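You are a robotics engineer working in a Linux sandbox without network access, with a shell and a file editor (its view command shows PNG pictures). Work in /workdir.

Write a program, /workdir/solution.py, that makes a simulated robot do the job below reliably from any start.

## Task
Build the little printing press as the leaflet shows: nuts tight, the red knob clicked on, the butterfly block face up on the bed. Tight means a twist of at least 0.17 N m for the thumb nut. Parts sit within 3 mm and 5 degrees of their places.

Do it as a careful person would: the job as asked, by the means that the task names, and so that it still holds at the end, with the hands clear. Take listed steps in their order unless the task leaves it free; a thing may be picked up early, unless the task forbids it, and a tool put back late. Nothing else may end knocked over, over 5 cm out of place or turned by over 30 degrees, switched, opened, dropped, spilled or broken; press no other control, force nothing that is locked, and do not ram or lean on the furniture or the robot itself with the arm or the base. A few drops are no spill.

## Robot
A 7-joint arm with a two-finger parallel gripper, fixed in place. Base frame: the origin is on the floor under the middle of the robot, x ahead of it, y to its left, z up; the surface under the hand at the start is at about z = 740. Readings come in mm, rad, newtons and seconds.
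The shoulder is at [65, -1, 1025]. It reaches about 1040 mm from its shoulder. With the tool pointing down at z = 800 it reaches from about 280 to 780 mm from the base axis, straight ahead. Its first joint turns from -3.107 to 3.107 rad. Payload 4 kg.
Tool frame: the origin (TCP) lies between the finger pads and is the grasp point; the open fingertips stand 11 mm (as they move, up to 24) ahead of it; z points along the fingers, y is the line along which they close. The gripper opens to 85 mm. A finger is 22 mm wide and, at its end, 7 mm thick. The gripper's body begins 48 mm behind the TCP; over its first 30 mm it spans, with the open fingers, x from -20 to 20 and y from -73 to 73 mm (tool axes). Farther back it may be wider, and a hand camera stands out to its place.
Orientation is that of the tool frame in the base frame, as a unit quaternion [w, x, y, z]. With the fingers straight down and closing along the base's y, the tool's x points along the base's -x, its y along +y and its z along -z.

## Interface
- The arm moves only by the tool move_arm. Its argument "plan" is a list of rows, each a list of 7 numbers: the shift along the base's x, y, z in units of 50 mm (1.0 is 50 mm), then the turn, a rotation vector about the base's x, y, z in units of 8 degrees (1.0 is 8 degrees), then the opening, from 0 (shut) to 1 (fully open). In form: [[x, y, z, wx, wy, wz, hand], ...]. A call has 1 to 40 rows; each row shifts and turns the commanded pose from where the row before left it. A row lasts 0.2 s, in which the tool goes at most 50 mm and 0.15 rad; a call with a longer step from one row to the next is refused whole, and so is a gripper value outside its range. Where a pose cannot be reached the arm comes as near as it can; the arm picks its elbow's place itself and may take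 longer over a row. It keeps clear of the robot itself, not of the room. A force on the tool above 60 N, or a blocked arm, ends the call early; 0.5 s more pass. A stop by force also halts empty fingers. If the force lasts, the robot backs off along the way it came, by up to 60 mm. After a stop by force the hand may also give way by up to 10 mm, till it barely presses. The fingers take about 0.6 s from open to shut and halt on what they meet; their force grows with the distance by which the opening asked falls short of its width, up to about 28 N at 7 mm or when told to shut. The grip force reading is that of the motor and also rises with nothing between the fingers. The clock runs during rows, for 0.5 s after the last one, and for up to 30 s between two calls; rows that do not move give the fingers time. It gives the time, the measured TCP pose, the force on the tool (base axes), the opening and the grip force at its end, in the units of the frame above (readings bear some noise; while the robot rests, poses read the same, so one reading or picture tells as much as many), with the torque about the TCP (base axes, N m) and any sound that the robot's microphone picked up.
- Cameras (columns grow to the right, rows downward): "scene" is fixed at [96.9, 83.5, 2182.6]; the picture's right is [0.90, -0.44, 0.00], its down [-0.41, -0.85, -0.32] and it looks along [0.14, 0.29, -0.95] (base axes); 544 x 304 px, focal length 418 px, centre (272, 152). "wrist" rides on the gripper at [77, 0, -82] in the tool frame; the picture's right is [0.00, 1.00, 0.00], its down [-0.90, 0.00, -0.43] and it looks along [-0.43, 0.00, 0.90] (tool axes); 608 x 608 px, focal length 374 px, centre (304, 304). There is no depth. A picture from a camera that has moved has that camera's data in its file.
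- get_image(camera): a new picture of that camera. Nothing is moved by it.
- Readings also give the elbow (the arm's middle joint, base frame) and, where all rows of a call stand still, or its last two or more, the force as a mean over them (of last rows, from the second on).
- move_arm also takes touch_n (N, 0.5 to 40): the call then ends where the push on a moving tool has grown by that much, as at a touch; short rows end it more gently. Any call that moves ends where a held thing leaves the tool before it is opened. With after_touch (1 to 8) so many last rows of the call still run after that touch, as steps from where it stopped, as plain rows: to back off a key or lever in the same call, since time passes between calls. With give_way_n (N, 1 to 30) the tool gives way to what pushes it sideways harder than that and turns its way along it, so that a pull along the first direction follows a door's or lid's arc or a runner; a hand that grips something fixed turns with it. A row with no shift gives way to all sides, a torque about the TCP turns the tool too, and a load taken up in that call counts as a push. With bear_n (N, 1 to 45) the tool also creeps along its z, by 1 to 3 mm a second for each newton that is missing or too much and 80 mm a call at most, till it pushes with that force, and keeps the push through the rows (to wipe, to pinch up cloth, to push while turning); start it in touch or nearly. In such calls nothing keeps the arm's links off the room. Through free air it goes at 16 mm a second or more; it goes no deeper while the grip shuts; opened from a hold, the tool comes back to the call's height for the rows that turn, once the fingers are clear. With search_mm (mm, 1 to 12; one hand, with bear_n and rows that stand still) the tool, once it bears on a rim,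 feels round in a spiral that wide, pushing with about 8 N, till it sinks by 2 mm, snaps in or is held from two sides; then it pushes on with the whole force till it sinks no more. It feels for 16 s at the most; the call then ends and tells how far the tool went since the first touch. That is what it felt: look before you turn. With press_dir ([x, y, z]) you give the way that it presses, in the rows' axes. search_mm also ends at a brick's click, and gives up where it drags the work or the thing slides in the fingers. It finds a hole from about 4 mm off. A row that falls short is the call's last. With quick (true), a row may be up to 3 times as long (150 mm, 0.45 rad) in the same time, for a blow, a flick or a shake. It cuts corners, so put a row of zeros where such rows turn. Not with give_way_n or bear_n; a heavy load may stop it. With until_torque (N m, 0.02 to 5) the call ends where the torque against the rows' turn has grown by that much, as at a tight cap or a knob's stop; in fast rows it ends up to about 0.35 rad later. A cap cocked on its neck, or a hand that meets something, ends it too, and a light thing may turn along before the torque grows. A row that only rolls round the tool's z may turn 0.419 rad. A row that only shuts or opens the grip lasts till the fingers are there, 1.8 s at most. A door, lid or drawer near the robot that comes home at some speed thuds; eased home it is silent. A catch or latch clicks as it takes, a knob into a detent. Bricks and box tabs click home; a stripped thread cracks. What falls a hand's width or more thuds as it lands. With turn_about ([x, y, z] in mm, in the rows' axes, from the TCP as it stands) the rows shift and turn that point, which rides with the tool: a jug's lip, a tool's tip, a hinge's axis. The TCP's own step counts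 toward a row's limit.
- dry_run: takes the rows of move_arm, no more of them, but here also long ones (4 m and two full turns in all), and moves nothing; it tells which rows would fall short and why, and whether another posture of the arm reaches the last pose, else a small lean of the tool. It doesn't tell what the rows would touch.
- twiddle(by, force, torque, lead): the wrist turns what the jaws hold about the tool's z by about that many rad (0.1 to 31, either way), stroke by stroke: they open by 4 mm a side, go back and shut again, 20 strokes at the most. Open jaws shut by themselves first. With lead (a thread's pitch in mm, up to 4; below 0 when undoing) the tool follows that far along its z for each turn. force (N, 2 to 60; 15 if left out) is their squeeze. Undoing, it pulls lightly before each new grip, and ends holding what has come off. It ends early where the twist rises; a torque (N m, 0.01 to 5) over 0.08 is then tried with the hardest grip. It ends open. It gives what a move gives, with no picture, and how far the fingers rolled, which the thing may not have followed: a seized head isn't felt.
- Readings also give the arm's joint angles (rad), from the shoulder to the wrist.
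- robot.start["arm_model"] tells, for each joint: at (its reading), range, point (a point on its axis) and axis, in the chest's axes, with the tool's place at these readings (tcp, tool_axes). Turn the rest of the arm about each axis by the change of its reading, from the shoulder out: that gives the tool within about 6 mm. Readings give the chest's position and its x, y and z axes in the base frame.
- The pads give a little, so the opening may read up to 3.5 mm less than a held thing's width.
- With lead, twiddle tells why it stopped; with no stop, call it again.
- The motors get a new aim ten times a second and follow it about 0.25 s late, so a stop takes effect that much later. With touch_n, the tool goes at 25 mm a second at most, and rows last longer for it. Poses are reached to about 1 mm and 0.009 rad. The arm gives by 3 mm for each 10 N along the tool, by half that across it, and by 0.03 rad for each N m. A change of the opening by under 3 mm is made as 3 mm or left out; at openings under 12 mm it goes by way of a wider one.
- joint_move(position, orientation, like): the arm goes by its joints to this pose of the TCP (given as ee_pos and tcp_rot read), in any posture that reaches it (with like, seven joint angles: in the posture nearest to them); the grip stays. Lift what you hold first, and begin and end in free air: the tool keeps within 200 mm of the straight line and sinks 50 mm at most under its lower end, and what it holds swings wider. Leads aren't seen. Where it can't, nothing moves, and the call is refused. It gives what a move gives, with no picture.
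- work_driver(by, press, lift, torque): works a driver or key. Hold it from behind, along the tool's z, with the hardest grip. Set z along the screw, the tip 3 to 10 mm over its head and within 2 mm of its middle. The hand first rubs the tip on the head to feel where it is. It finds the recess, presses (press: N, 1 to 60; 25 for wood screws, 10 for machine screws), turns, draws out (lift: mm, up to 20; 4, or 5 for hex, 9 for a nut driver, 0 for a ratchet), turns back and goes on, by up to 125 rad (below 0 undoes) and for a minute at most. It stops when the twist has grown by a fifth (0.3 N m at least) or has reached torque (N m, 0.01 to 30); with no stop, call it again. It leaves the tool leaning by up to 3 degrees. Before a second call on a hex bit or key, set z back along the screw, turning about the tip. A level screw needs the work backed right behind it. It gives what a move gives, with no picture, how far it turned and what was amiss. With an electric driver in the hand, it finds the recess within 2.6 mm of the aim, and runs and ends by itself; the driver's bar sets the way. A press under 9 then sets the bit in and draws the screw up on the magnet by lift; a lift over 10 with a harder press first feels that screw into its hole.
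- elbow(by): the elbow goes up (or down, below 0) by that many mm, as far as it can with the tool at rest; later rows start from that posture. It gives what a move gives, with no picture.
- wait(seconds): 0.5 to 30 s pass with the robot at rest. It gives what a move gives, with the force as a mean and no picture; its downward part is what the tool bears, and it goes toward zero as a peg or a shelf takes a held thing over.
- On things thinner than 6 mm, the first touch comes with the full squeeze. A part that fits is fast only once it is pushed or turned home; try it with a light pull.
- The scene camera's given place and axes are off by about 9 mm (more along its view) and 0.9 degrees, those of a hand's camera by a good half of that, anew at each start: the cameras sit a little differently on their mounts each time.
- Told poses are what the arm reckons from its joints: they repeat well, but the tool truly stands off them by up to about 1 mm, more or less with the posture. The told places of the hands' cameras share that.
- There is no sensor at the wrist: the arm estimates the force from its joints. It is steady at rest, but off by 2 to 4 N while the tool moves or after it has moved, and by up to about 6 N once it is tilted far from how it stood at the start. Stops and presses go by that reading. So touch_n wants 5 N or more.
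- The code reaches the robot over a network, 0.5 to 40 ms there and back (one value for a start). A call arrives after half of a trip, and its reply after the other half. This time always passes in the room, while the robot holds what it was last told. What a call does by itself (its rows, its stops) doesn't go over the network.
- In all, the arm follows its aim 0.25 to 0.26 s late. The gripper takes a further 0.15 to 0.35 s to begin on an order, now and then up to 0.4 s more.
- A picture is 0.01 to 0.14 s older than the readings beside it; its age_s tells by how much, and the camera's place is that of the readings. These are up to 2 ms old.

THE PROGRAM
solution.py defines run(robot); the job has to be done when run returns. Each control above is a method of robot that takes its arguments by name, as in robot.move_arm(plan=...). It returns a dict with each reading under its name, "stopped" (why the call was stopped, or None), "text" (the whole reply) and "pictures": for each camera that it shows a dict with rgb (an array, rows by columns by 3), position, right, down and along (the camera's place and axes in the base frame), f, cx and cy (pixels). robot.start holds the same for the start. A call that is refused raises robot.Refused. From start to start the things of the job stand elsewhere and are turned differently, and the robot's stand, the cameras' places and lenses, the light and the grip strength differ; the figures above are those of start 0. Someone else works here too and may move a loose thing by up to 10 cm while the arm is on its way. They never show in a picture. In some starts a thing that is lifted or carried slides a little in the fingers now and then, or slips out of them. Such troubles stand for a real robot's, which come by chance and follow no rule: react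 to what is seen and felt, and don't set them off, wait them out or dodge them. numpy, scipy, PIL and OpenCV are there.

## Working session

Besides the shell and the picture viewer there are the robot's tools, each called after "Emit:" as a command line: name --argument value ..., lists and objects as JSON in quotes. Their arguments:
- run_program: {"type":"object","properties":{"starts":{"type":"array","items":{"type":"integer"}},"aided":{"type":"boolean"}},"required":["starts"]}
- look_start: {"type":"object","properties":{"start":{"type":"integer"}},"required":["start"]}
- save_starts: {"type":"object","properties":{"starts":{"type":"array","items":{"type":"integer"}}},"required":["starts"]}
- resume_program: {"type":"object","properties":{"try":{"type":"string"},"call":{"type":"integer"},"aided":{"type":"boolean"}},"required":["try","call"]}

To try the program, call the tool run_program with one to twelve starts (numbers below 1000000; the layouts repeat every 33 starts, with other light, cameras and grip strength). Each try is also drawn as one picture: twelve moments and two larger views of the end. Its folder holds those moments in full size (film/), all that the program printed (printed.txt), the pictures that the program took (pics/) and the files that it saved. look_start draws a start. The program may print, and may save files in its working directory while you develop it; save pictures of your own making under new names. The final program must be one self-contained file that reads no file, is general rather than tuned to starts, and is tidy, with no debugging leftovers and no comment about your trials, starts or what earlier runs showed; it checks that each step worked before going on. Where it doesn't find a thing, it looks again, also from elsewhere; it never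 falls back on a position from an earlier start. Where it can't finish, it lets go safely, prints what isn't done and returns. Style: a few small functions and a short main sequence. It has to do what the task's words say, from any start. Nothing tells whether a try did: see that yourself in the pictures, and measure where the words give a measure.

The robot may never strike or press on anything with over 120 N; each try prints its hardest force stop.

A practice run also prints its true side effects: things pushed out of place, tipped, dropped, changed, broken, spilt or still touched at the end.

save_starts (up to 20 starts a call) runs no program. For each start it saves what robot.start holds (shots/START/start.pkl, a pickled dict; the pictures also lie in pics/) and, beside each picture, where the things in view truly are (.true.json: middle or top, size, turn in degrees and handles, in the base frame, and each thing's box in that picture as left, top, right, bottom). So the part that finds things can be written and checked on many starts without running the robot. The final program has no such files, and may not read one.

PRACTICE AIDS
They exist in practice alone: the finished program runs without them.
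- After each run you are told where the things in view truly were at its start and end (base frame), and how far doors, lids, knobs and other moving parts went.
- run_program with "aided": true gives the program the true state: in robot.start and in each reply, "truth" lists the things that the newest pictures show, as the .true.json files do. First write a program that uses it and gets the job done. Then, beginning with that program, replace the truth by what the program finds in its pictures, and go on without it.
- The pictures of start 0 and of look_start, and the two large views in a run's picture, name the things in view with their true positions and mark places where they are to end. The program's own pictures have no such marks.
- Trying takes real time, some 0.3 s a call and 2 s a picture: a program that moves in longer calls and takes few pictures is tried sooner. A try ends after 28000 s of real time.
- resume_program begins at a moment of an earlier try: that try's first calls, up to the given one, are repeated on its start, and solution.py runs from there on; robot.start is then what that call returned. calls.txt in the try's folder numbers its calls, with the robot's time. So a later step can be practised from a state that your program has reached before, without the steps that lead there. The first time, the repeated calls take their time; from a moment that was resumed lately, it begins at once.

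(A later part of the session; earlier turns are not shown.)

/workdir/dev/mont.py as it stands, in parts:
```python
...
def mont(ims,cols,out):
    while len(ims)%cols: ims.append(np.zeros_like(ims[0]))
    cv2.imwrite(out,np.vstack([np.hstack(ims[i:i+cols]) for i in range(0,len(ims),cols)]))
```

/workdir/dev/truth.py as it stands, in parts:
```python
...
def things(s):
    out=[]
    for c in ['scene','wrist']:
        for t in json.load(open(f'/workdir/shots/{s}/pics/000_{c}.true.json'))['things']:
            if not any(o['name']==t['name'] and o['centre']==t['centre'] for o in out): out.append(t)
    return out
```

View /workdir/pics/a.png

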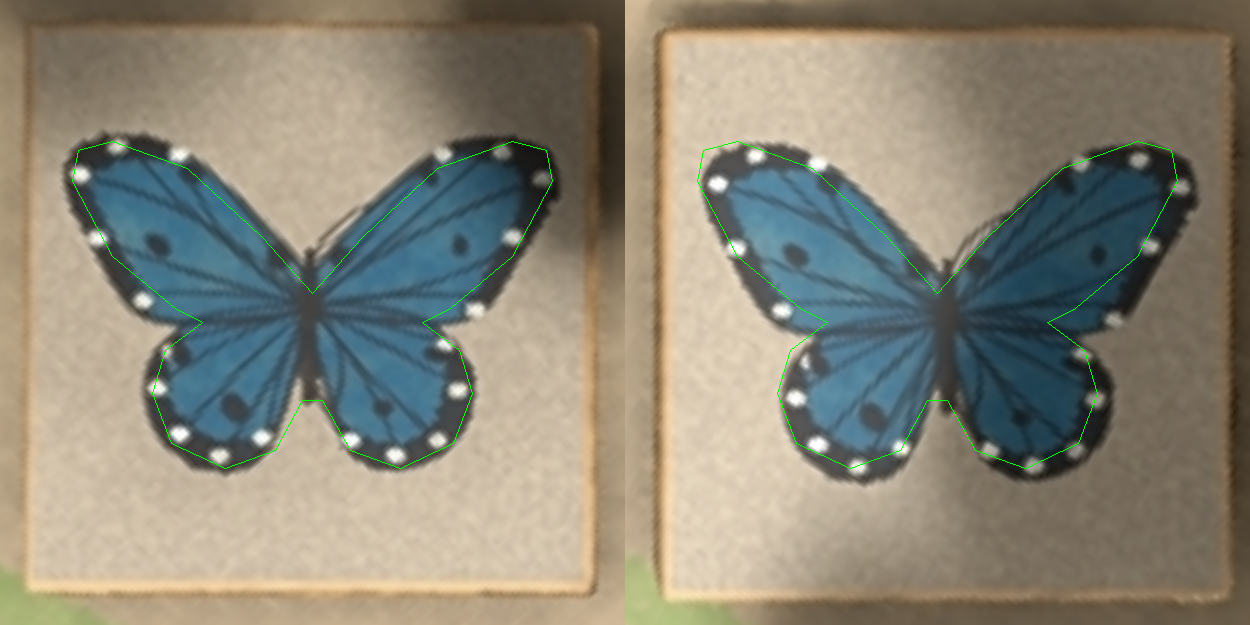

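```bash
cd /workdir && ls && wc -l src/* && cat src/10_geometry.py
```

```text
dev
pics
runs
shots
solution.py
src
start0
tab.py
tab2.py
  136 src/10_geometry.py
   99 src/20_parts.py
   83 src/30_arm.py
   94 src/40_fit.py
  412 total
"""Builds the little printing press: finds each part with the hand camera, fits its model, and puts it in place."""
from functools import lru_cache
from itertools import product

import cv2
import numpy as np
from numpy.linalg import inv, norm
from scipy.spatial import ConvexHull
from scipy.spatial.transform import Rotation

# ---------------------------------------------------------------- geometry (mm, degrees, 4 x 4 poses)

X, Y, Z = np.eye(3)


def unit(v):
    return v / np.maximum(norm(v, axis=-1, keepdims=True), 1e-9)


def pose(at=(0, 0, 0), turn=(0, 0, 0)):
    """A pose from a place and a rotation vector or a rotation matrix."""
    T = np.eye(4)
    T[:3, :3] = turn if np.ndim(turn) == 2 else cv2.Rodrigues(np.radians(np.array(turn, float)))[0]
    T[:3, 3] = at
    return T


def axes(at, y, z):
    return pose(at, np.array([np.cross(y, z), y, z]).T)


def apply(T, points):
    return np.asarray(points, float) @ T[:3, :3].T + T[:3, 3]


def rotvec(T):
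    return Rotation.from_matrix(T[:3, :3]).as_rotvec(degrees=True)


def offset(A, B):
    """The shift and the turn that take pose A to pose B."""
    return np.r_[B[:3, 3] - A[:3, 3], rotvec(B @ inv(A))]


def nudge(T, step):
    return pose(T[:3, 3] + step[:3], pose(turn=step[3:])[:3, :3] @ T[:3, :3])


def heading(v):
    return np.degrees(np.arctan2(v[1], v[0]))


def angle(a, b):
    return np.degrees(np.arctan2(norm(np.cross(a, b)), a @ b))


def swing(a, b):
    """The shortest turn that takes direction a to direction b."""
    return unit(np.cross(a, b) + 1e-7 * np.cross(a, (1, 2, 0))) * angle(a, b)


def box(x, y, z):
    """Corners of a box; each side is a (from, to) pair or a centred length."""
    return np.array(list(product(*[s if np.ndim(s) else (-s / 2, s / 2) for s in (x, y, z)])), float)


def ring(diameter, z, at=(0, 0), sides=32):
    a = np.arange(sides) * 2 * np.pi / sides
    return np.c_[at[0] + diameter / 2 * np.cos(a), at[1] + diameter / 2 * np.sin(a), np.full(sides, z)]


def rod(diameter, z0, z1, at=(0, 0), sides=32):
    return np.r_[ring(diameter, z0, at, sides), ring(diameter, z1, at, sides)]


def shaft(diameter, x0, x1):
    return rod(diameter, x0, x1)[:, ::-1]


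class Shape:
    """A union of convex solids with closed lines drawn on them, and points along all its edges."""

    def __init__(self, solids, lines=(), spacing=2.0):
        self.solids, self.corners, self.planes = solids, np.concatenate(solids), []
        edges = [(a, b, n, n, 0) for line, n in lines for a, b in zip(line, np.roll(line, 1, 0))]
        for corners in solids:
            hull = ConvexHull(corners)
            self.planes.append(np.unique(hull.equations.round(5) + 0.0, axis=0))
            for i, (face, others) in enumerate(zip(hull.simplices, hull.neighbors)):
                for k, j in enumerate(others):
                    m, n = hull.equations[[i, j], :3]
                    if i < j and m @ n < 0.9999:
                        edges.append((corners[face[k - 1]], corners[face[k - 2]], m, n, 1))
        rows = []
        for a, b, m, n, solid in edges:
            count = int(np.ceil(norm(b - a) / spacing))
            rows += [np.r_[a + (b - a) * (k + 0.5) / count, (b - a) / count, m, n, solid] for k in range(count)]
        points, steps, left, right, solid = np.split(np.array(rows), (3, 6, 9, 12), axis=1)
        drawn, corner = solid[:, 0] == 0, (left * right).sum(1) < 0.8
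        filled = np.array([self.distance(points + 0.2 * unit(d)) < 0 for d in (left + right, left - right, right - left)])
        keep = drawn | ~filled.any(0) | (corner & (filled.sum(0) == 2) & ~filled[0])
        self.points, self.steps, self.left, self.right = points[keep], steps[keep], left[keep], right[keep]
        self.sharp = (drawn | corner)[keep]
        self.probes = np.r_[self.corners, points[np.unique((points / 3).round(), axis=0, return_index=True)[1]]]
        self.low, self.high = self.corners.min(0), self.corners.max(0)

    def distance(self, points):
        return np.min([(points @ p[:, :3].T + p[:, 3]).max(1) for p in self.planes], axis=0)

    def hides(self, points, eye):
        hidden = np.zeros(len(points), bool)
        for p in self.planes:
            slope = (eye - points) @ p[:, :3].T + 1e-9
            t = -(points @ p[:, :3].T + p[:, 3] + 0.15) / slope
            hidden |= np.where(slope < 0, t, 0).max(1, initial=0) < np.where(slope > 0, t, 1).min(1, initial=1)
        return hidden

    def edges(self, eye):
        """Which edge points show from the eye."""
        a, b = (((eye - self.points) * n).sum(1) > 0 for n in (self.left, self.right))
        index = np.flatnonzero((a != b) | (self.sharp & a & b))
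        return index[~self.hides(self.points[index], eye)]


def clearance(shape, T, obstacles, enough=12.0):
    """The least gap between a shape and some (shape, pose) obstacles, counted up to `enough`."""
    gap = enough
    for other, U in obstacles:
        for a, b, M in ((shape, other, inv(U) @ T), (other, shape, inv(T) @ U)):
            points = apply(M, a.probes)
            points = points[((points > b.low - gap) & (points < b.high + gap)).all(1)]
            if len(points):
                gap = min(gap, b.distance(points).min())
    return gap
```

```bash
cd /workdir && cat src/20_parts.py src/30_arm.py
```

```text
# ---------------------------------------------------------------- the hand and the parts

SIDES = (-1, 1)
MOUNT = pose((77, 0, -81.8), Rotation.from_matrix([[0, -0.9028, -0.43], [1, 0, 0], [0, -0.43, 0.9028]]).as_matrix())


def fingertip(opening):
    """How far the fingertips stand ahead of the TCP."""
    return np.sqrt(57.15 ** 2 - (opening / 2 - 4.9) ** 2) - 32


@lru_cache(None)
def hand(opening):
    t, h = fingertip(opening), opening / 2
    finger = [box(22, (h, h + 7.5), (t - 38, t)), box(16, (h + 7, h + 13), (t - 45, t - 7)),
              box(28, (h, h + 13), (t - 52, t - 38)),
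              np.r_[box(18, (h + 13, h + 31), (t - 58, t - 43)), box(18, (54, 70), (-96, -80))],
              np.r_[box(39, (h + 1, h + 12), (t - 56, t - 50)), box(39, (8, 18), (-86, -78))]]
    body = [np.r_[box(34, 30, (-49, -48)), box(34, 86, (-105, -75))], rod(84, -320, -104, sides=8),
            box((-57, -30), 44, (-123, -83)), box((66, 99), 34, (-118, -84)), box((0, 80), 104, (-176, -147))]
    return Shape(finger + [solid * (1, -1, 1) for solid in finger] + body, spacing=3)


def grasp(point, closing, approach, width, depth):
    """The tool's pose with the fingertips `depth` past the point."""
    return axes(point + approach * (depth - fingertip(width)), closing, approach)


def leaning(towards, degrees):
    return np.sin(np.radians(degrees)) * towards - np.cos(np.radians(degrees)) * Z


def holes(diameter, height, places):
    return [(ring(diameter, s * height / 2, at), s * Z) for s in SIDES for at in places]


class Kind:
    """A kind of part. Its own z is up, as it sits in the press.

    grip: the width taken by the building grasps; grasps: those grasps in the part's frame;
    pinches: (point, closing axis, width) for shifting or righting it; rests: directions that may point up;
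    turns: turns that leave it as it was; axis: the axis of a round part; entry: its way into its place.
    """

    def __init__(self, name, shape, colour, grip, grasps, pinches, rests, turns=(), axis=None, entry=0):
        self.name, self.shape, self.colour, self.grip, self.axis, self.entry = name, shape, colour, grip, axis, entry
        self.grasps = [g @ pose(turn=Z * a) for g in grasps for a in (0, 180)]
        self.pinches, self.rests = pinches, rests
        self.turns = [np.eye(4)] + [pose(turn=t * 180) for t in turns]


WING = [(0, 1.5), (4, 6), (10, 11.5), (16, 13.7), (18.7, 13), (19.2, 10.5), (16, 4.5), (11, 0.3), (8.8, -0.8),
        (11.8, -3), (12.8, -6.5), (11.3, -10.5), (7, -12.5), (3, -11), (0.8, -7)]
BUTTERFLY = np.array([(x, y, 5) for x, y in WING] + [(-x, y, 5) for x, y in WING[:0:-1]])
POSTS = [(44.5 * a, 25 * b) for a in SIDES for b in SIDES]
O, ROUND = np.zeros(3), [pose(turn=Z * a)[:3, 0] for a in range(0, 180, 15)]

BOARD = Shape([box(780, 330, (-8.5, 0))], spacing=4)
BASE = Shape([box(160, 170, (0, 15))] + [rod(5.8, 15, 129, at, 16) for at in POSTS]
             + [box(72, (59.5 * s, 68.5 * s), (15, 56)) for s in SIDES]
             + [box((30.3 * a, 36 * a), (59.5 * s, 68.5 * s), (56, 61)) for a in SIDES for s in SIDES], spacing=2.5)
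FRAME = Kind("side frame",
             Shape([box(23.6, 71.6, (-46.5, -41.5)), box(13.7, 15, (-41.5, -27.7))]
                   + [box(13.7, (7.5 * s, 35.8 * s), (-41.5, 46.5)) for s in SIDES], holes(7.4, 93, [(0, -25), (0, 25)])),
             "teal", 72, [grasp(Z * 46.5, Y, -Z, 72, 18)],
             [(Z * z, Y, 72) for z in (0, 25)] + [(Y * y + Z * z, X, 14) for y in (-22, 22) for z in (0, 25)]
             + [(Z * 36, X, 14)], [Z, X, Y], [Z], entry=114)
DRIVE = Kind("drive roller", Shape([shaft(30, -35.5, 35.5), shaft(13.8, -54, -35.5), shaft(13.8, 35.5, 54),
                                    shaft(8.8, 54, 68.3)]),
             "steel", 30, [grasp(O, Y, -Z, 30, 4.5)], [(O, Y, 30)], [Z], axis=X, entry=82)
BED = Kind("bed", Shape([box(57.6, 179.6, 8)], spacing=3), "white", 58,
           [grasp(Y * 48.5 * s, X, leaning(-Y * s, 8), 58, 1.2) for s in SIDES], [(O, X, 58)], [Z], [X, Y, Z], entry=5)
ROLLER = Kind("top roller", Shape([shaft(29.6, -35.5, 35.5)] + [shaft(13.8, 35.5 * s, 54 * s) for s in SIDES]),
              "navy", 30, [grasp(O, Y, -Z, 30, 4.5)], [(O, Y, 30)], [Z], [Z], axis=X, entry=44)
BEARING = Kind("bearing block",
               Shape([box(12.8, 13.9, (-11, -0.7)), box(15.3, 13.9, (-0.7, 11))]
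                     + [box((7.65 * s, 10.4 * s), 21.7, (-0.7, 11)) for s in SIDES], spacing=1.2),
               "brass", 21, [grasp(Z * 11, X, -Z, 21, 9)], [(Z * 4, X, 21), (Z * 4, Y, 22)],
               [Z, -Z, X, Y], [Z], entry=22)
BAR = Kind("bridge bar", Shape([box(13.7, 71.8, 10)], holes(7.4, 10, [(0, -25), (0, 25)])), "red", 14,
           [grasp(O, X, -Z, 14, 3)], [(O, X, 14), (O, Y, 72), (O, Z, 10)], [Z, X], [X, Y, Z], entry=21)
NUT = Kind("thumb nut", Shape([rod(23, -6.5, 6.5)], holes(6.4, 13, [(0, 0)]), 1.5), "brass", 23,
           [grasp(O, d, -Z, 23, 3.5) for d in ROUND], [(O, d, 23) for d in ROUND] + [(O, Z, 13)], [Z, X], [X],
           axis=Z, entry=11)
KNOB = Kind("knob", Shape([shaft(43, -8, 8), shaft(20, -13.2, -8)], [(ring(10.6, -13.2)[:, ::-1], -X)]), "red", 44,
            [grasp(O, Y, leaning(-X, a), 44, 6) for a in (25, 15, 35)], [(O, Y, 44), (Z * 13, X, 16)], [Z, X, -X],
            axis=X, entry=14)
BLOCK = Kind("butterfly block", Shape([box(45.7, 45.7, 10)], [(BUTTERFLY, Z)]), "blue", 46,
             [grasp(Y * -4, X, -Z, 46, 3), grasp(Y * -4, X, leaning(Y, 8), 46, 1.8)], [(O, X, 46), (O, Y, 46)],
             [Z, -Z, X, Y, -Y])

# The leaflet's steps in their order: a kind and its place in the frame of the base.
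STEPS = ([(FRAME, (44.5 * s, 0, 61.5)) for s in SIDES]
         + [(DRIVE, (0, 0, 41)), (BED, (0, 0, 60)), (ROLLER, (0, 0, 79))]
         + [(BEARING, (44.5 * s, 0, 97)) for s in SIDES] + [(BAR, (44.5 * s, 0, 113)) for s in SIDES]
         + [(NUT, (*POSTS[i], 124.5)) for i in (0, 3, 1, 2)]
         + [(KNOB, (68, 0, 41)), (BLOCK, (0, -55, 69))])


# ---------------------------------------------------------------- the arm

SHOULDER = np.array([60.0, 0.0, 1025.0])
UPPER_ARM, FOREARM, WRIST_TO_TCP = 420.8, 314.3, 309.5


def down(head, lean=0.0):
    """The tool pointing down with the camera's side towards `head`, the fingers leaning that way by `lean`."""
    return pose(turn=Z * head) @ pose(turn=X * 180) @ pose(turn=Y * lean)


def posture(T):
    """With the elbow up: the distance from shoulder to wrist, and the angles of the last three joints."""
    w = T[:3, 3] - WRIST_TO_TCP * T[:3, 2] - SHOULDER
    d, side = norm(w), unit(np.cross(Z, w))
    bend = np.arccos(np.clip((UPPER_ARM ** 2 + d ** 2 - FOREARM ** 2) / (2 * UPPER_ARM * d), -1, 1))
    forearm = unit(w - UPPER_ARM / d * (np.cos(bend) * w + np.sin(bend) * np.cross(w, side)))
    hinge = unit(np.cross(forearm, T[:3, 2]))
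    return d, angle(hinge, side), angle(forearm, T[:3, 2]), heading((-hinge @ T[:3, 1], hinge @ T[:3, 0]))


def reachable(T):
    span, twist, flex, roll = posture(T)
    return 275 < span < 718 and twist < 100 and 15 < flex < 110 and abs(roll) < 160


def polar(T):
    """Bearing, radius, height, tilt and roll: a straight line in these keeps the last joint off its stop."""
    bearing = heading(T[:3, 3] - SHOULDER)
    local = pose(turn=-Z * bearing) @ T
    tilt, roll = swing(-Z, local[:3, 2]), posture(T)[3]
    spin = heading((pose(turn=-tilt) @ local)[:3, 0])
    return np.r_[bearing, norm((T[:3, 3] - SHOULDER)[:2]), T[2, 3], tilt[:2], roll + (spin - roll + 180) % 360 - 180]


def arc(A, B):
    a, b = polar(A), polar(B)
    count = 1 + int(max(np.abs(b - a) / (4, 40, 40, 7, 7, 7)))
    return [pose((*SHOULDER[:2], 0), Z * c[0]) @ pose((c[1], 0, c[2]), (c[3], c[4], 0)) @ down(c[5])
            for c in np.linspace(a, b, count + 1)[1:]]


class Arm:
    """T is the tool's measured pose, aim the commanded one, from which the rows count."""

    def __init__(self, robot):
        self.robot, self.opening = robot, 85.0
        self.read(robot.start)
        self.aim = self.T

    def read(self, reply):
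        self.reply = reply
        self.T = pose(reply["ee_pos"], Rotation.from_quat(np.roll(reply["tcp_rot"], -1)).as_matrix())
        return reply

    def follow(self, path, step=45.0, rest=0, **options):
        """Moves through the poses; tells whether it got to the end."""
        rows = []
        for B in path:
            d = offset(self.aim, B)
            count = 1 + int(max(norm(d[:3]) / step, norm(d[3:]) / 8.4))
            rows += [d / count / (50, 50, 50, 8, 8, 8)] * count
            self.aim = B
        plan = [[*map(float, row), float(self.opening) / 85] for row in rows + [np.zeros(6)] * rest]
        for i in range(0, len(plan), 40):
            if self.read(self.robot.move_arm(plan=plan[i:i + 40], **options))["stopped"]:
                break
        lag = offset(self.aim, self.T)
        if self.reply["stopped"] or "bear_n" in options or norm(lag[:3]) > 4 or norm(lag[3:]) > 2:
            self.aim = self.T
        elif path and not options:
            self.aim = nudge(self.aim, lag / 4)
        return not self.reply["stopped"]

    def shift(self, by, **options):
        return self.follow([pose(by) @ self.aim], **options)

    def grip(self, opening):
        self.opening = min(opening, 85)
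        self.follow([], rest=3)
        return self.reply["opening"]
```

```bash
cd /workdir && cat src/40_fit.py && cat dev/truth.py dev/mont.py dev/t_fit.py && ls dev runs shots | head -100
```

```text
# ---------------------------------------------------------------- fitting shapes to pictures


def sample(image, uv):
    uv = uv.astype(np.float32)
    return cv2.remap(image, uv[..., 0], uv[..., 1], cv2.INTER_LINEAR, borderMode=cv2.BORDER_REPLICATE)


class View:
    """A picture, with the camera's pose put right by `skew`, and the hand as far as it is in the way."""

    def __init__(self, picture, skew=np.eye(4), opening=None):
        self.rgb, self.f = picture["rgb"], picture["f"]
        self.centre = np.array([picture["cx"], picture["cy"]]) - 0.5
        turn = Rotation.from_matrix(np.array([picture[k] for k in ("right", "down", "along")]).T)
        self.told = pose(picture["position"], turn.as_matrix())
        self.T, self.tool = self.told @ skew, self.told @ inv(MOUNT)
        self.image = cv2.GaussianBlur(self.rgb.astype(np.float32), (0, 0), 0.7)
        self.free = np.zeros(self.rgb.shape[:2], np.uint8)
        self.free[4:-4, 4:-4] = 1
        self.covers = [] if opening is None else [(hand(round(opening)), self.tool)]

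    def pixels(self, points):
        c = apply(inv(self.T), points)
        return self.centre + self.f * c[..., :2] / np.maximum(c[..., 2:], 1)

    def ground(self, uv, z):
        """Where the rays through these pixels reach the height z."""
        ray = np.concatenate([(uv - self.centre) / self.f, np.ones_like(uv[..., :1])], -1) @ self.T[:3, :3].T
        return self.T[:3, 3] + ray * (z - self.T[2, 3]) / np.minimum(ray[..., 2:], -1e-3)

    def outline(self, shape, T, covers=()):
        """Which edge points of the shape show in this picture."""
        eye = self.T[:3, 3]
        index = shape.edges(apply(inv(T), eye))
        uv = self.pixels(apply(T, shape.points[index]))
        index = index[((uv > 5) & (uv < np.array(self.rgb.shape[1::-1]) - 6)).all(1)]
        for other, U in [*self.covers, *covers]:
            index = index[~other.hides(apply(inv(U) @ T, shape.points[index]), apply(inv(U), eye))]
        return index

    def match(self, points, steps, reach):
        """For edge points: their normals in the picture, the way to the real edge, its strength, their length."""
        uv = self.pixels(points)
        along = self.pixels(points + steps) - uv
        length, along = norm(along, axis=1), unit(along)
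        normal = along[:, ::-1] * (1, -1)
        t = np.arange(-np.ceil(2 * reach) - 1.5, np.ceil(2 * reach) + 2, 0.5)
        line = uv[:, None] + t[:, None] * normal[:, None]
        profile = sum(sample(self.image, line + k * along[:, None]) for k in (-1.5, 0, 1.5)) / 3
        g = norm(profile[:, 2:] - profile[:, :-2], axis=2) / (20 + profile.mean((1, 2)))[:, None]
        before, g, after, t = g[:, :-2], g[:, 1:-1], g[:, 2:], t[2:-2]
        strength = g ** 2 / (g ** 2 + 0.08 ** 2) * (g >= after) * (g > before)
        best = np.arange(len(g)), np.argmax(strength * g ** 0.25 * np.exp(-0.5 * (t / reach) ** 2), axis=1)
        fine = (before - after)[best] / np.minimum((before + after - 2 * g)[best], -1e-6)
        return normal, t[best[1]] + 0.25 * np.clip(fine, -1, 1), strength[best], np.minimum(length, 6)


def edge_equations(view, shape, T, index, reach):
    """How the picture's edges would move with the shape (6 columns) and with the camera on its mount (6 more)."""
    points = apply(T, shape.points[index])
    normal, gap, strength, length = view.match(points, shape.steps[index] @ T[:3, :3].T, reach)
    c = apply(inv(view.T), points)
    g = np.c_[normal, -(normal * c[:, :2]).sum(1) / c[:, 2]] * view.f / c[:, 2:]
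    w = g @ view.T[:3, :3].T
    return np.c_[w, np.radians(np.cross(points - T[:3, 3], w)), -g, -np.radians(np.cross(c, g)), gap, strength, length]


def fit(shape, T, views, spread, reaches=(5, 3, 2, 1.5, 1, 1), covers=(), frame=np.eye(4), prior=None, mount=False):
    """Moves the shape onto the pictures' edges; gives its pose and the share of its edges that were found.

    `spread` is how far it may be from `prior` along and about the frame's axes. With `mount` the views are put right too.
    """
    prior = T if prior is None else prior
    into = np.kron(np.eye(2), frame[:3, :3].T) / np.array(spread)[:, None]
    stiff = np.diag(np.r_[np.zeros(6), np.full(6, 1 if mount else 1e12)])
    stiff[:6, :6] = into.T @ into
    for n, reach in enumerate(reaches):
        if n % 2 == 0:
            shown = [view.outline(shape, T, covers) for view in views]
        rows = [edge_equations(v, shape, T, index, reach) for v, index in zip(views, shown) if len(index)]
        if not rows:
            return T, 0.0
        A, gap, strength, length = np.split(np.concatenate(rows), (12, 13, 14), axis=1)
        x, pull = np.zeros((12, 1)), stiff @ np.r_[offset(T, prior), np.zeros(6)][:, None]
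        for _ in range(4):
            w = strength * length / 4 / (1 + ((A @ x - gap) / (0.6 * reach)) ** 2)
            x = np.linalg.solve(A.T @ (A * w) + stiff, A.T @ (w * gap) + pull)
        T = nudge(T, x[:6, 0])
        for view in views if mount else ():
            view.T = view.T @ pose(x[6:9, 0], x[9:, 0])
    return T, float((strength * length * np.exp(-0.5 * (A @ x - gap) ** 2)).sum() / length.sum())


import json,numpy as np
def things(s):
    out=[]
    for c in ['scene','wrist']:
        for t in json.load(open(f'/workdir/shots/{s}/pics/000_{c}.true.json'))['things']:
            if not any(o['name']==t['name'] and o['centre']==t['centre'] for o in out): out.append(t)
    return out
import cv2,numpy as np,glob,sys
def mont(ims,cols,out):
    while len(ims)%cols: ims.append(np.zeros_like(ims[0]))
    cv2.imwrite(out,np.vstack([np.hstack(ims[i:i+cols]) for i in range(0,len(ims),cols)]))
import sys,pickle,glob,time;sys.path.insert(0,'/workdir/dev')
from mont import *
t=time.time()
for f in sorted(glob.glob('/workdir/src/[1-4]*.py')): exec(open(f).read())
print('build',time.time()-t)
Tr,log=pickle.load(open('runs/009_start4/log.pkl','rb'))
vs=[View(l[1],opening=85) for l in log if l[0]=='press base']
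for sub in (range(8),(0,2,4,6),(1,3,5,7),(0,3,5),(0,5,6,7)):
  for d in ((0,0,0),(4,-3,2)):
    V=[vs[i] for i in sub]
    for v in V:v.T=v.told
    t=time.time()
    T,q=fit(BASE,pose((390+d[0],375+d[1],748.5),Z*(-45+d[2])),V,(20,20,1,.3,.3,10),(14,10,8,6,4,3,2,2,1.5,1,1,1),mount=True)
    print(sub,np.round(offset(np.eye(4),T),2),round(q,2),np.round(offset(np.eye(4),inv(V[0].told)@V[0].T),2),round(time.time()-t,1))
E=inv(V[0].told)@V[0].T
# butterfly print, rectified
v=[View(l[1],E) for l in log if l[0].startswith('butterfly')]
T,q=fit(Shape([box(45.7,45.7,10)]),pose((443,247,753.5),Z*-51),v,(5,5,.5,.3,.3,5))
g=np.stack(np.meshgrid(np.arange(-25,25,.08),np.arange(25,-25,-.08)),-1)
ims=[]
for vv in (v[0],v[2]):
    im=sample(vv.rgb[:,:,::-1],vv.pixels(apply(T,np.dstack([g,np.full(g.shape[:2],5)]))))
    cv2.polylines(im,[np.int32((BUTTERFLY[:,:2]*(1,-1)+25)/.08)],True,(0,255,0),1); ims.append(im)
mont(ims,2,'pics/a.png')
dev:
E4.pkl
ba.py
geo.py
geo2.py
leaf.py
lib.py
models.py
mont.py
motion.py
shape.py
t_fit.py
truth.py
v1.py
v2.py

runs:
002_start1
005_start4
006_start4
007_start4
008_start4
009_start4
010_start4
011_start3
012_start37

shots:
0
1
10
11
12
13
14
15
16
17
18
19
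2
20
21
22
23
24
25
26
27
28
29
3
30
31
32
33
34
4
5
6
66
7
8
9
```

View /workdir/start0/pics/000_scene.png

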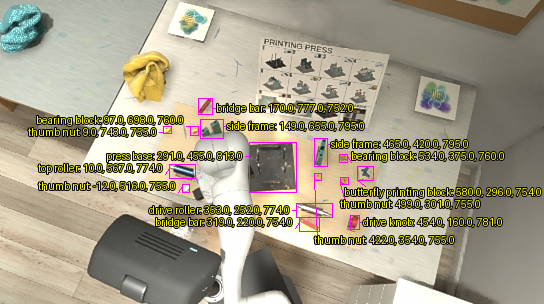

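View /workdir/start0/pics/000_wrist.png

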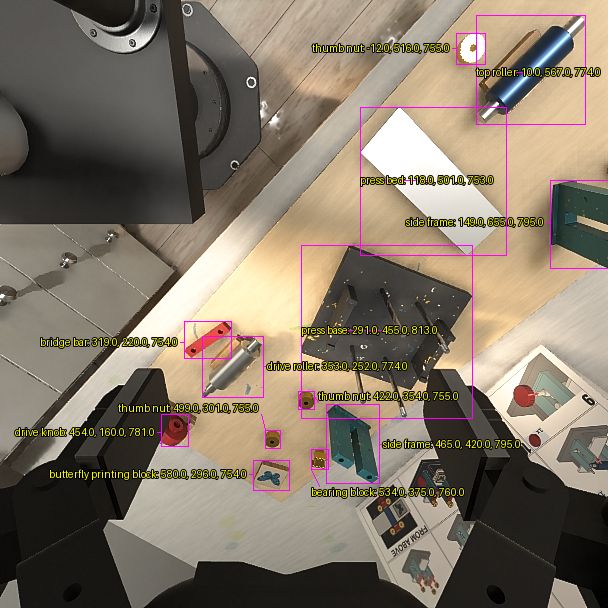

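```bash
cd /workdir && ls runs/007_start4/pics runs/009_start4 pics | head -90; OMP_NUM_THREADS=1 python -c "
import sys;sys.path.insert(0,'dev')
from truth import *
for t in things(4): print(t)
"; nproc; free -g
```

```text
pics:
a.png
b.png
c.png
scenes0.png
scenes1.png
scenes2.png

runs/007_start4/pics:
000_scene.json
000_scene.png
000_wrist.json
000_wrist.png
003_wrist.json
003_wrist.png
006_wrist.json
006_wrist.png
008_wrist.json
008_wrist.png
010_wrist.json
010_wrist.png
013_wrist.json
013_wrist.png
015_wrist.json
015_wrist.png
017_wrist.json
017_wrist.png
019_wrist.json
019_wrist.png
022_wrist.json
022_wrist.png
024_wrist.json
024_wrist.png
026_wrist.json
026_wrist.png
029_wrist.json
029_wrist.png

runs/009_start4:
calls.txt
film
film.png
log.pkl
pics
printed.txt
solution.py
{'name': 'press base', 'centre': [390.0, 375.0, 813.0], 'size': [160.0, 170.0, 129.0], 'yaw': -45.0, 'tilt': 0, 'foot_top_z': [749.0, 878.0], 'box': [246, 119, 321, 190]}
{'name': 'side frame', 'centre': [248.0, 569.0, 795.0], 'size': [24.0, 72.0, 93.0], 'yaw': -129.0, 'tilt': 0, 'foot_top_z': [749.0, 842.0], 'box': [200, 176, 227, 204]}
{'name': 'bearing block', 'centre': [267.0, 630.0, 760.0], 'size': [21.0, 22.0, 22.0], 'yaw': -150.0, 'tilt': 0, 'foot_top_z': [749.0, 771.0], 'box': [191, 180, 201, 189]}
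{'name': 'bridge bar', 'centre': [234.0, 694.0, 754.0], 'size': [14.0, 72.0, 10.0], 'yaw': -15.0, 'tilt': 0, 'foot_top_z': [749.0, 759.0], 'box': [162, 188, 186, 200]}
{'name': 'side frame', 'centre': [580.0, 247.0, 795.0], 'size': [24.0, 72.0, 93.0], 'yaw': 77.0, 'tilt': 0, 'foot_top_z': [749.0, 842.0], 'box': [320, 79, 336, 113]}
{'name': 'bearing block', 'centre': [485.0, 57.0, 760.0], 'size': [21.0, 22.0, 22.0], 'yaw': 51.0, 'tilt': 0, 'foot_top_z': [749.0, 771.0], 'box': [381, 127, 392, 137]}
{'name': 'bridge bar', 'centre': [507.0, 179.0, 754.0], 'size': [14.0, 72.0, 10.0], 'yaw': -128.0, 'tilt': 0, 'foot_top_z': [749.0, 759.0], 'box': [338, 115, 356, 134]}
{'name': 'drive roller', 'centre': [454.0, 149.0, 774.0], 'size': [30.0, 30.0, 123.0], 'yaw': -135.0, 'tilt': 90, 'foot_top_z': [758.0, 790.0], 'box': [342, 125, 372, 152]}
{'name': 'top roller', 'centre': [125.0, 478.0, 774.0], 'size': [30.0, 30.0, 109.0], 'yaw': -135.0, 'tilt': 90, 'foot_top_z': [758.0, 790.0], 'box': [224, 223, 257, 251]}
{'name': 'press bed', 'centre': [231.0, 407.0, 753.0], 'size': [58.0, 180.0, 8.0], 'yaw': -43.0, 'tilt': 0, 'foot_top_z': [749.0, 757.0], 'box': [242, 176, 296, 233]}
{'name': 'butterfly printing block', 'centre': [443.0, 247.0, 754.0], 'size': [46.0, 46.0, 10.0], 'yaw': -51.0, 'tilt': 0, 'foot_top_z': [749.0, 759.0], 'box': [315, 131, 335, 151]}
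{'name': 'thumb nut', 'centre': [29.0, 617.0, 746.0], 'size': [23.0, 23.0, 13.0], 'yaw': -3.0, 'tilt': 0, 'foot_top_z': [740.0, 753.0], 'box': [185, 264, 194, 272]}
{'name': 'thumb nut', 'centre': [361.0, 614.0, 746.0], 'size': [23.0, 23.0, 13.0], 'yaw': -128.0, 'tilt': 0, 'foot_top_z': [740.0, 753.0], 'box': [203, 153, 211, 161]}
{'name': 'thumb nut', 'centre': [621.0, 88.0, 755.0], 'size': [23.0, 23.0, 13.0], 'yaw': 105.0, 'tilt': 0, 'foot_top_z': [749.0, 762.0]}
{'name': 'thumb nut', 'centre': [401.0, 117.0, 755.0], 'size': [23.0, 23.0, 13.0], 'yaw': -175.0, 'tilt': 0, 'foot_top_z': [749.0, 762.0], 'box': [362, 153, 371, 161]}
{'name': 'drive knob', 'centre': [552.0, 53.0, 781.0], 'size': [44.0, 44.0, 22.0], 'yaw': -135.0, 'tilt': 90, 'foot_top_z': [758.0, 804.0], 'box': [382, 104, 396, 118]}
2
               total        used        free      shared  buff/cache   available
Mem:               3           0           3           0           0           3
Swap:              0           0           0
```

```bash
cd /workdir && OMP_NUM_THREADS=1 python -c "
import sys,glob;sys.path.insert(0,'dev')
from mont import *
fs=sorted(glob.glob('runs/007_start4/pics/0*_wrist.png'))[1:]
mont([cv2.resize(cv2.imread(f),(400,400),interpolation=cv2.INTER_AREA) for f in fs],4,'pics/a.png')
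print(fs)
"
```

```text
['runs/007_start4/pics/003_wrist.png', 'runs/007_start4/pics/006_wrist.png', 'runs/007_start4/pics/008_wrist.png', 'runs/007_start4/pics/010_wrist.png', 'runs/007_start4/pics/013_wrist.png', 'runs/007_start4/pics/015_wrist.png', 'runs/007_start4/pics/017_wrist.png', 'runs/007_start4/pics/019_wrist.png', 'runs/007_start4/pics/022_wrist.png', 'runs/007_start4/pics/024_wrist.png', 'runs/007_start4/pics/026_wrist.png', 'runs/007_start4/pics/029_wrist.png']
```

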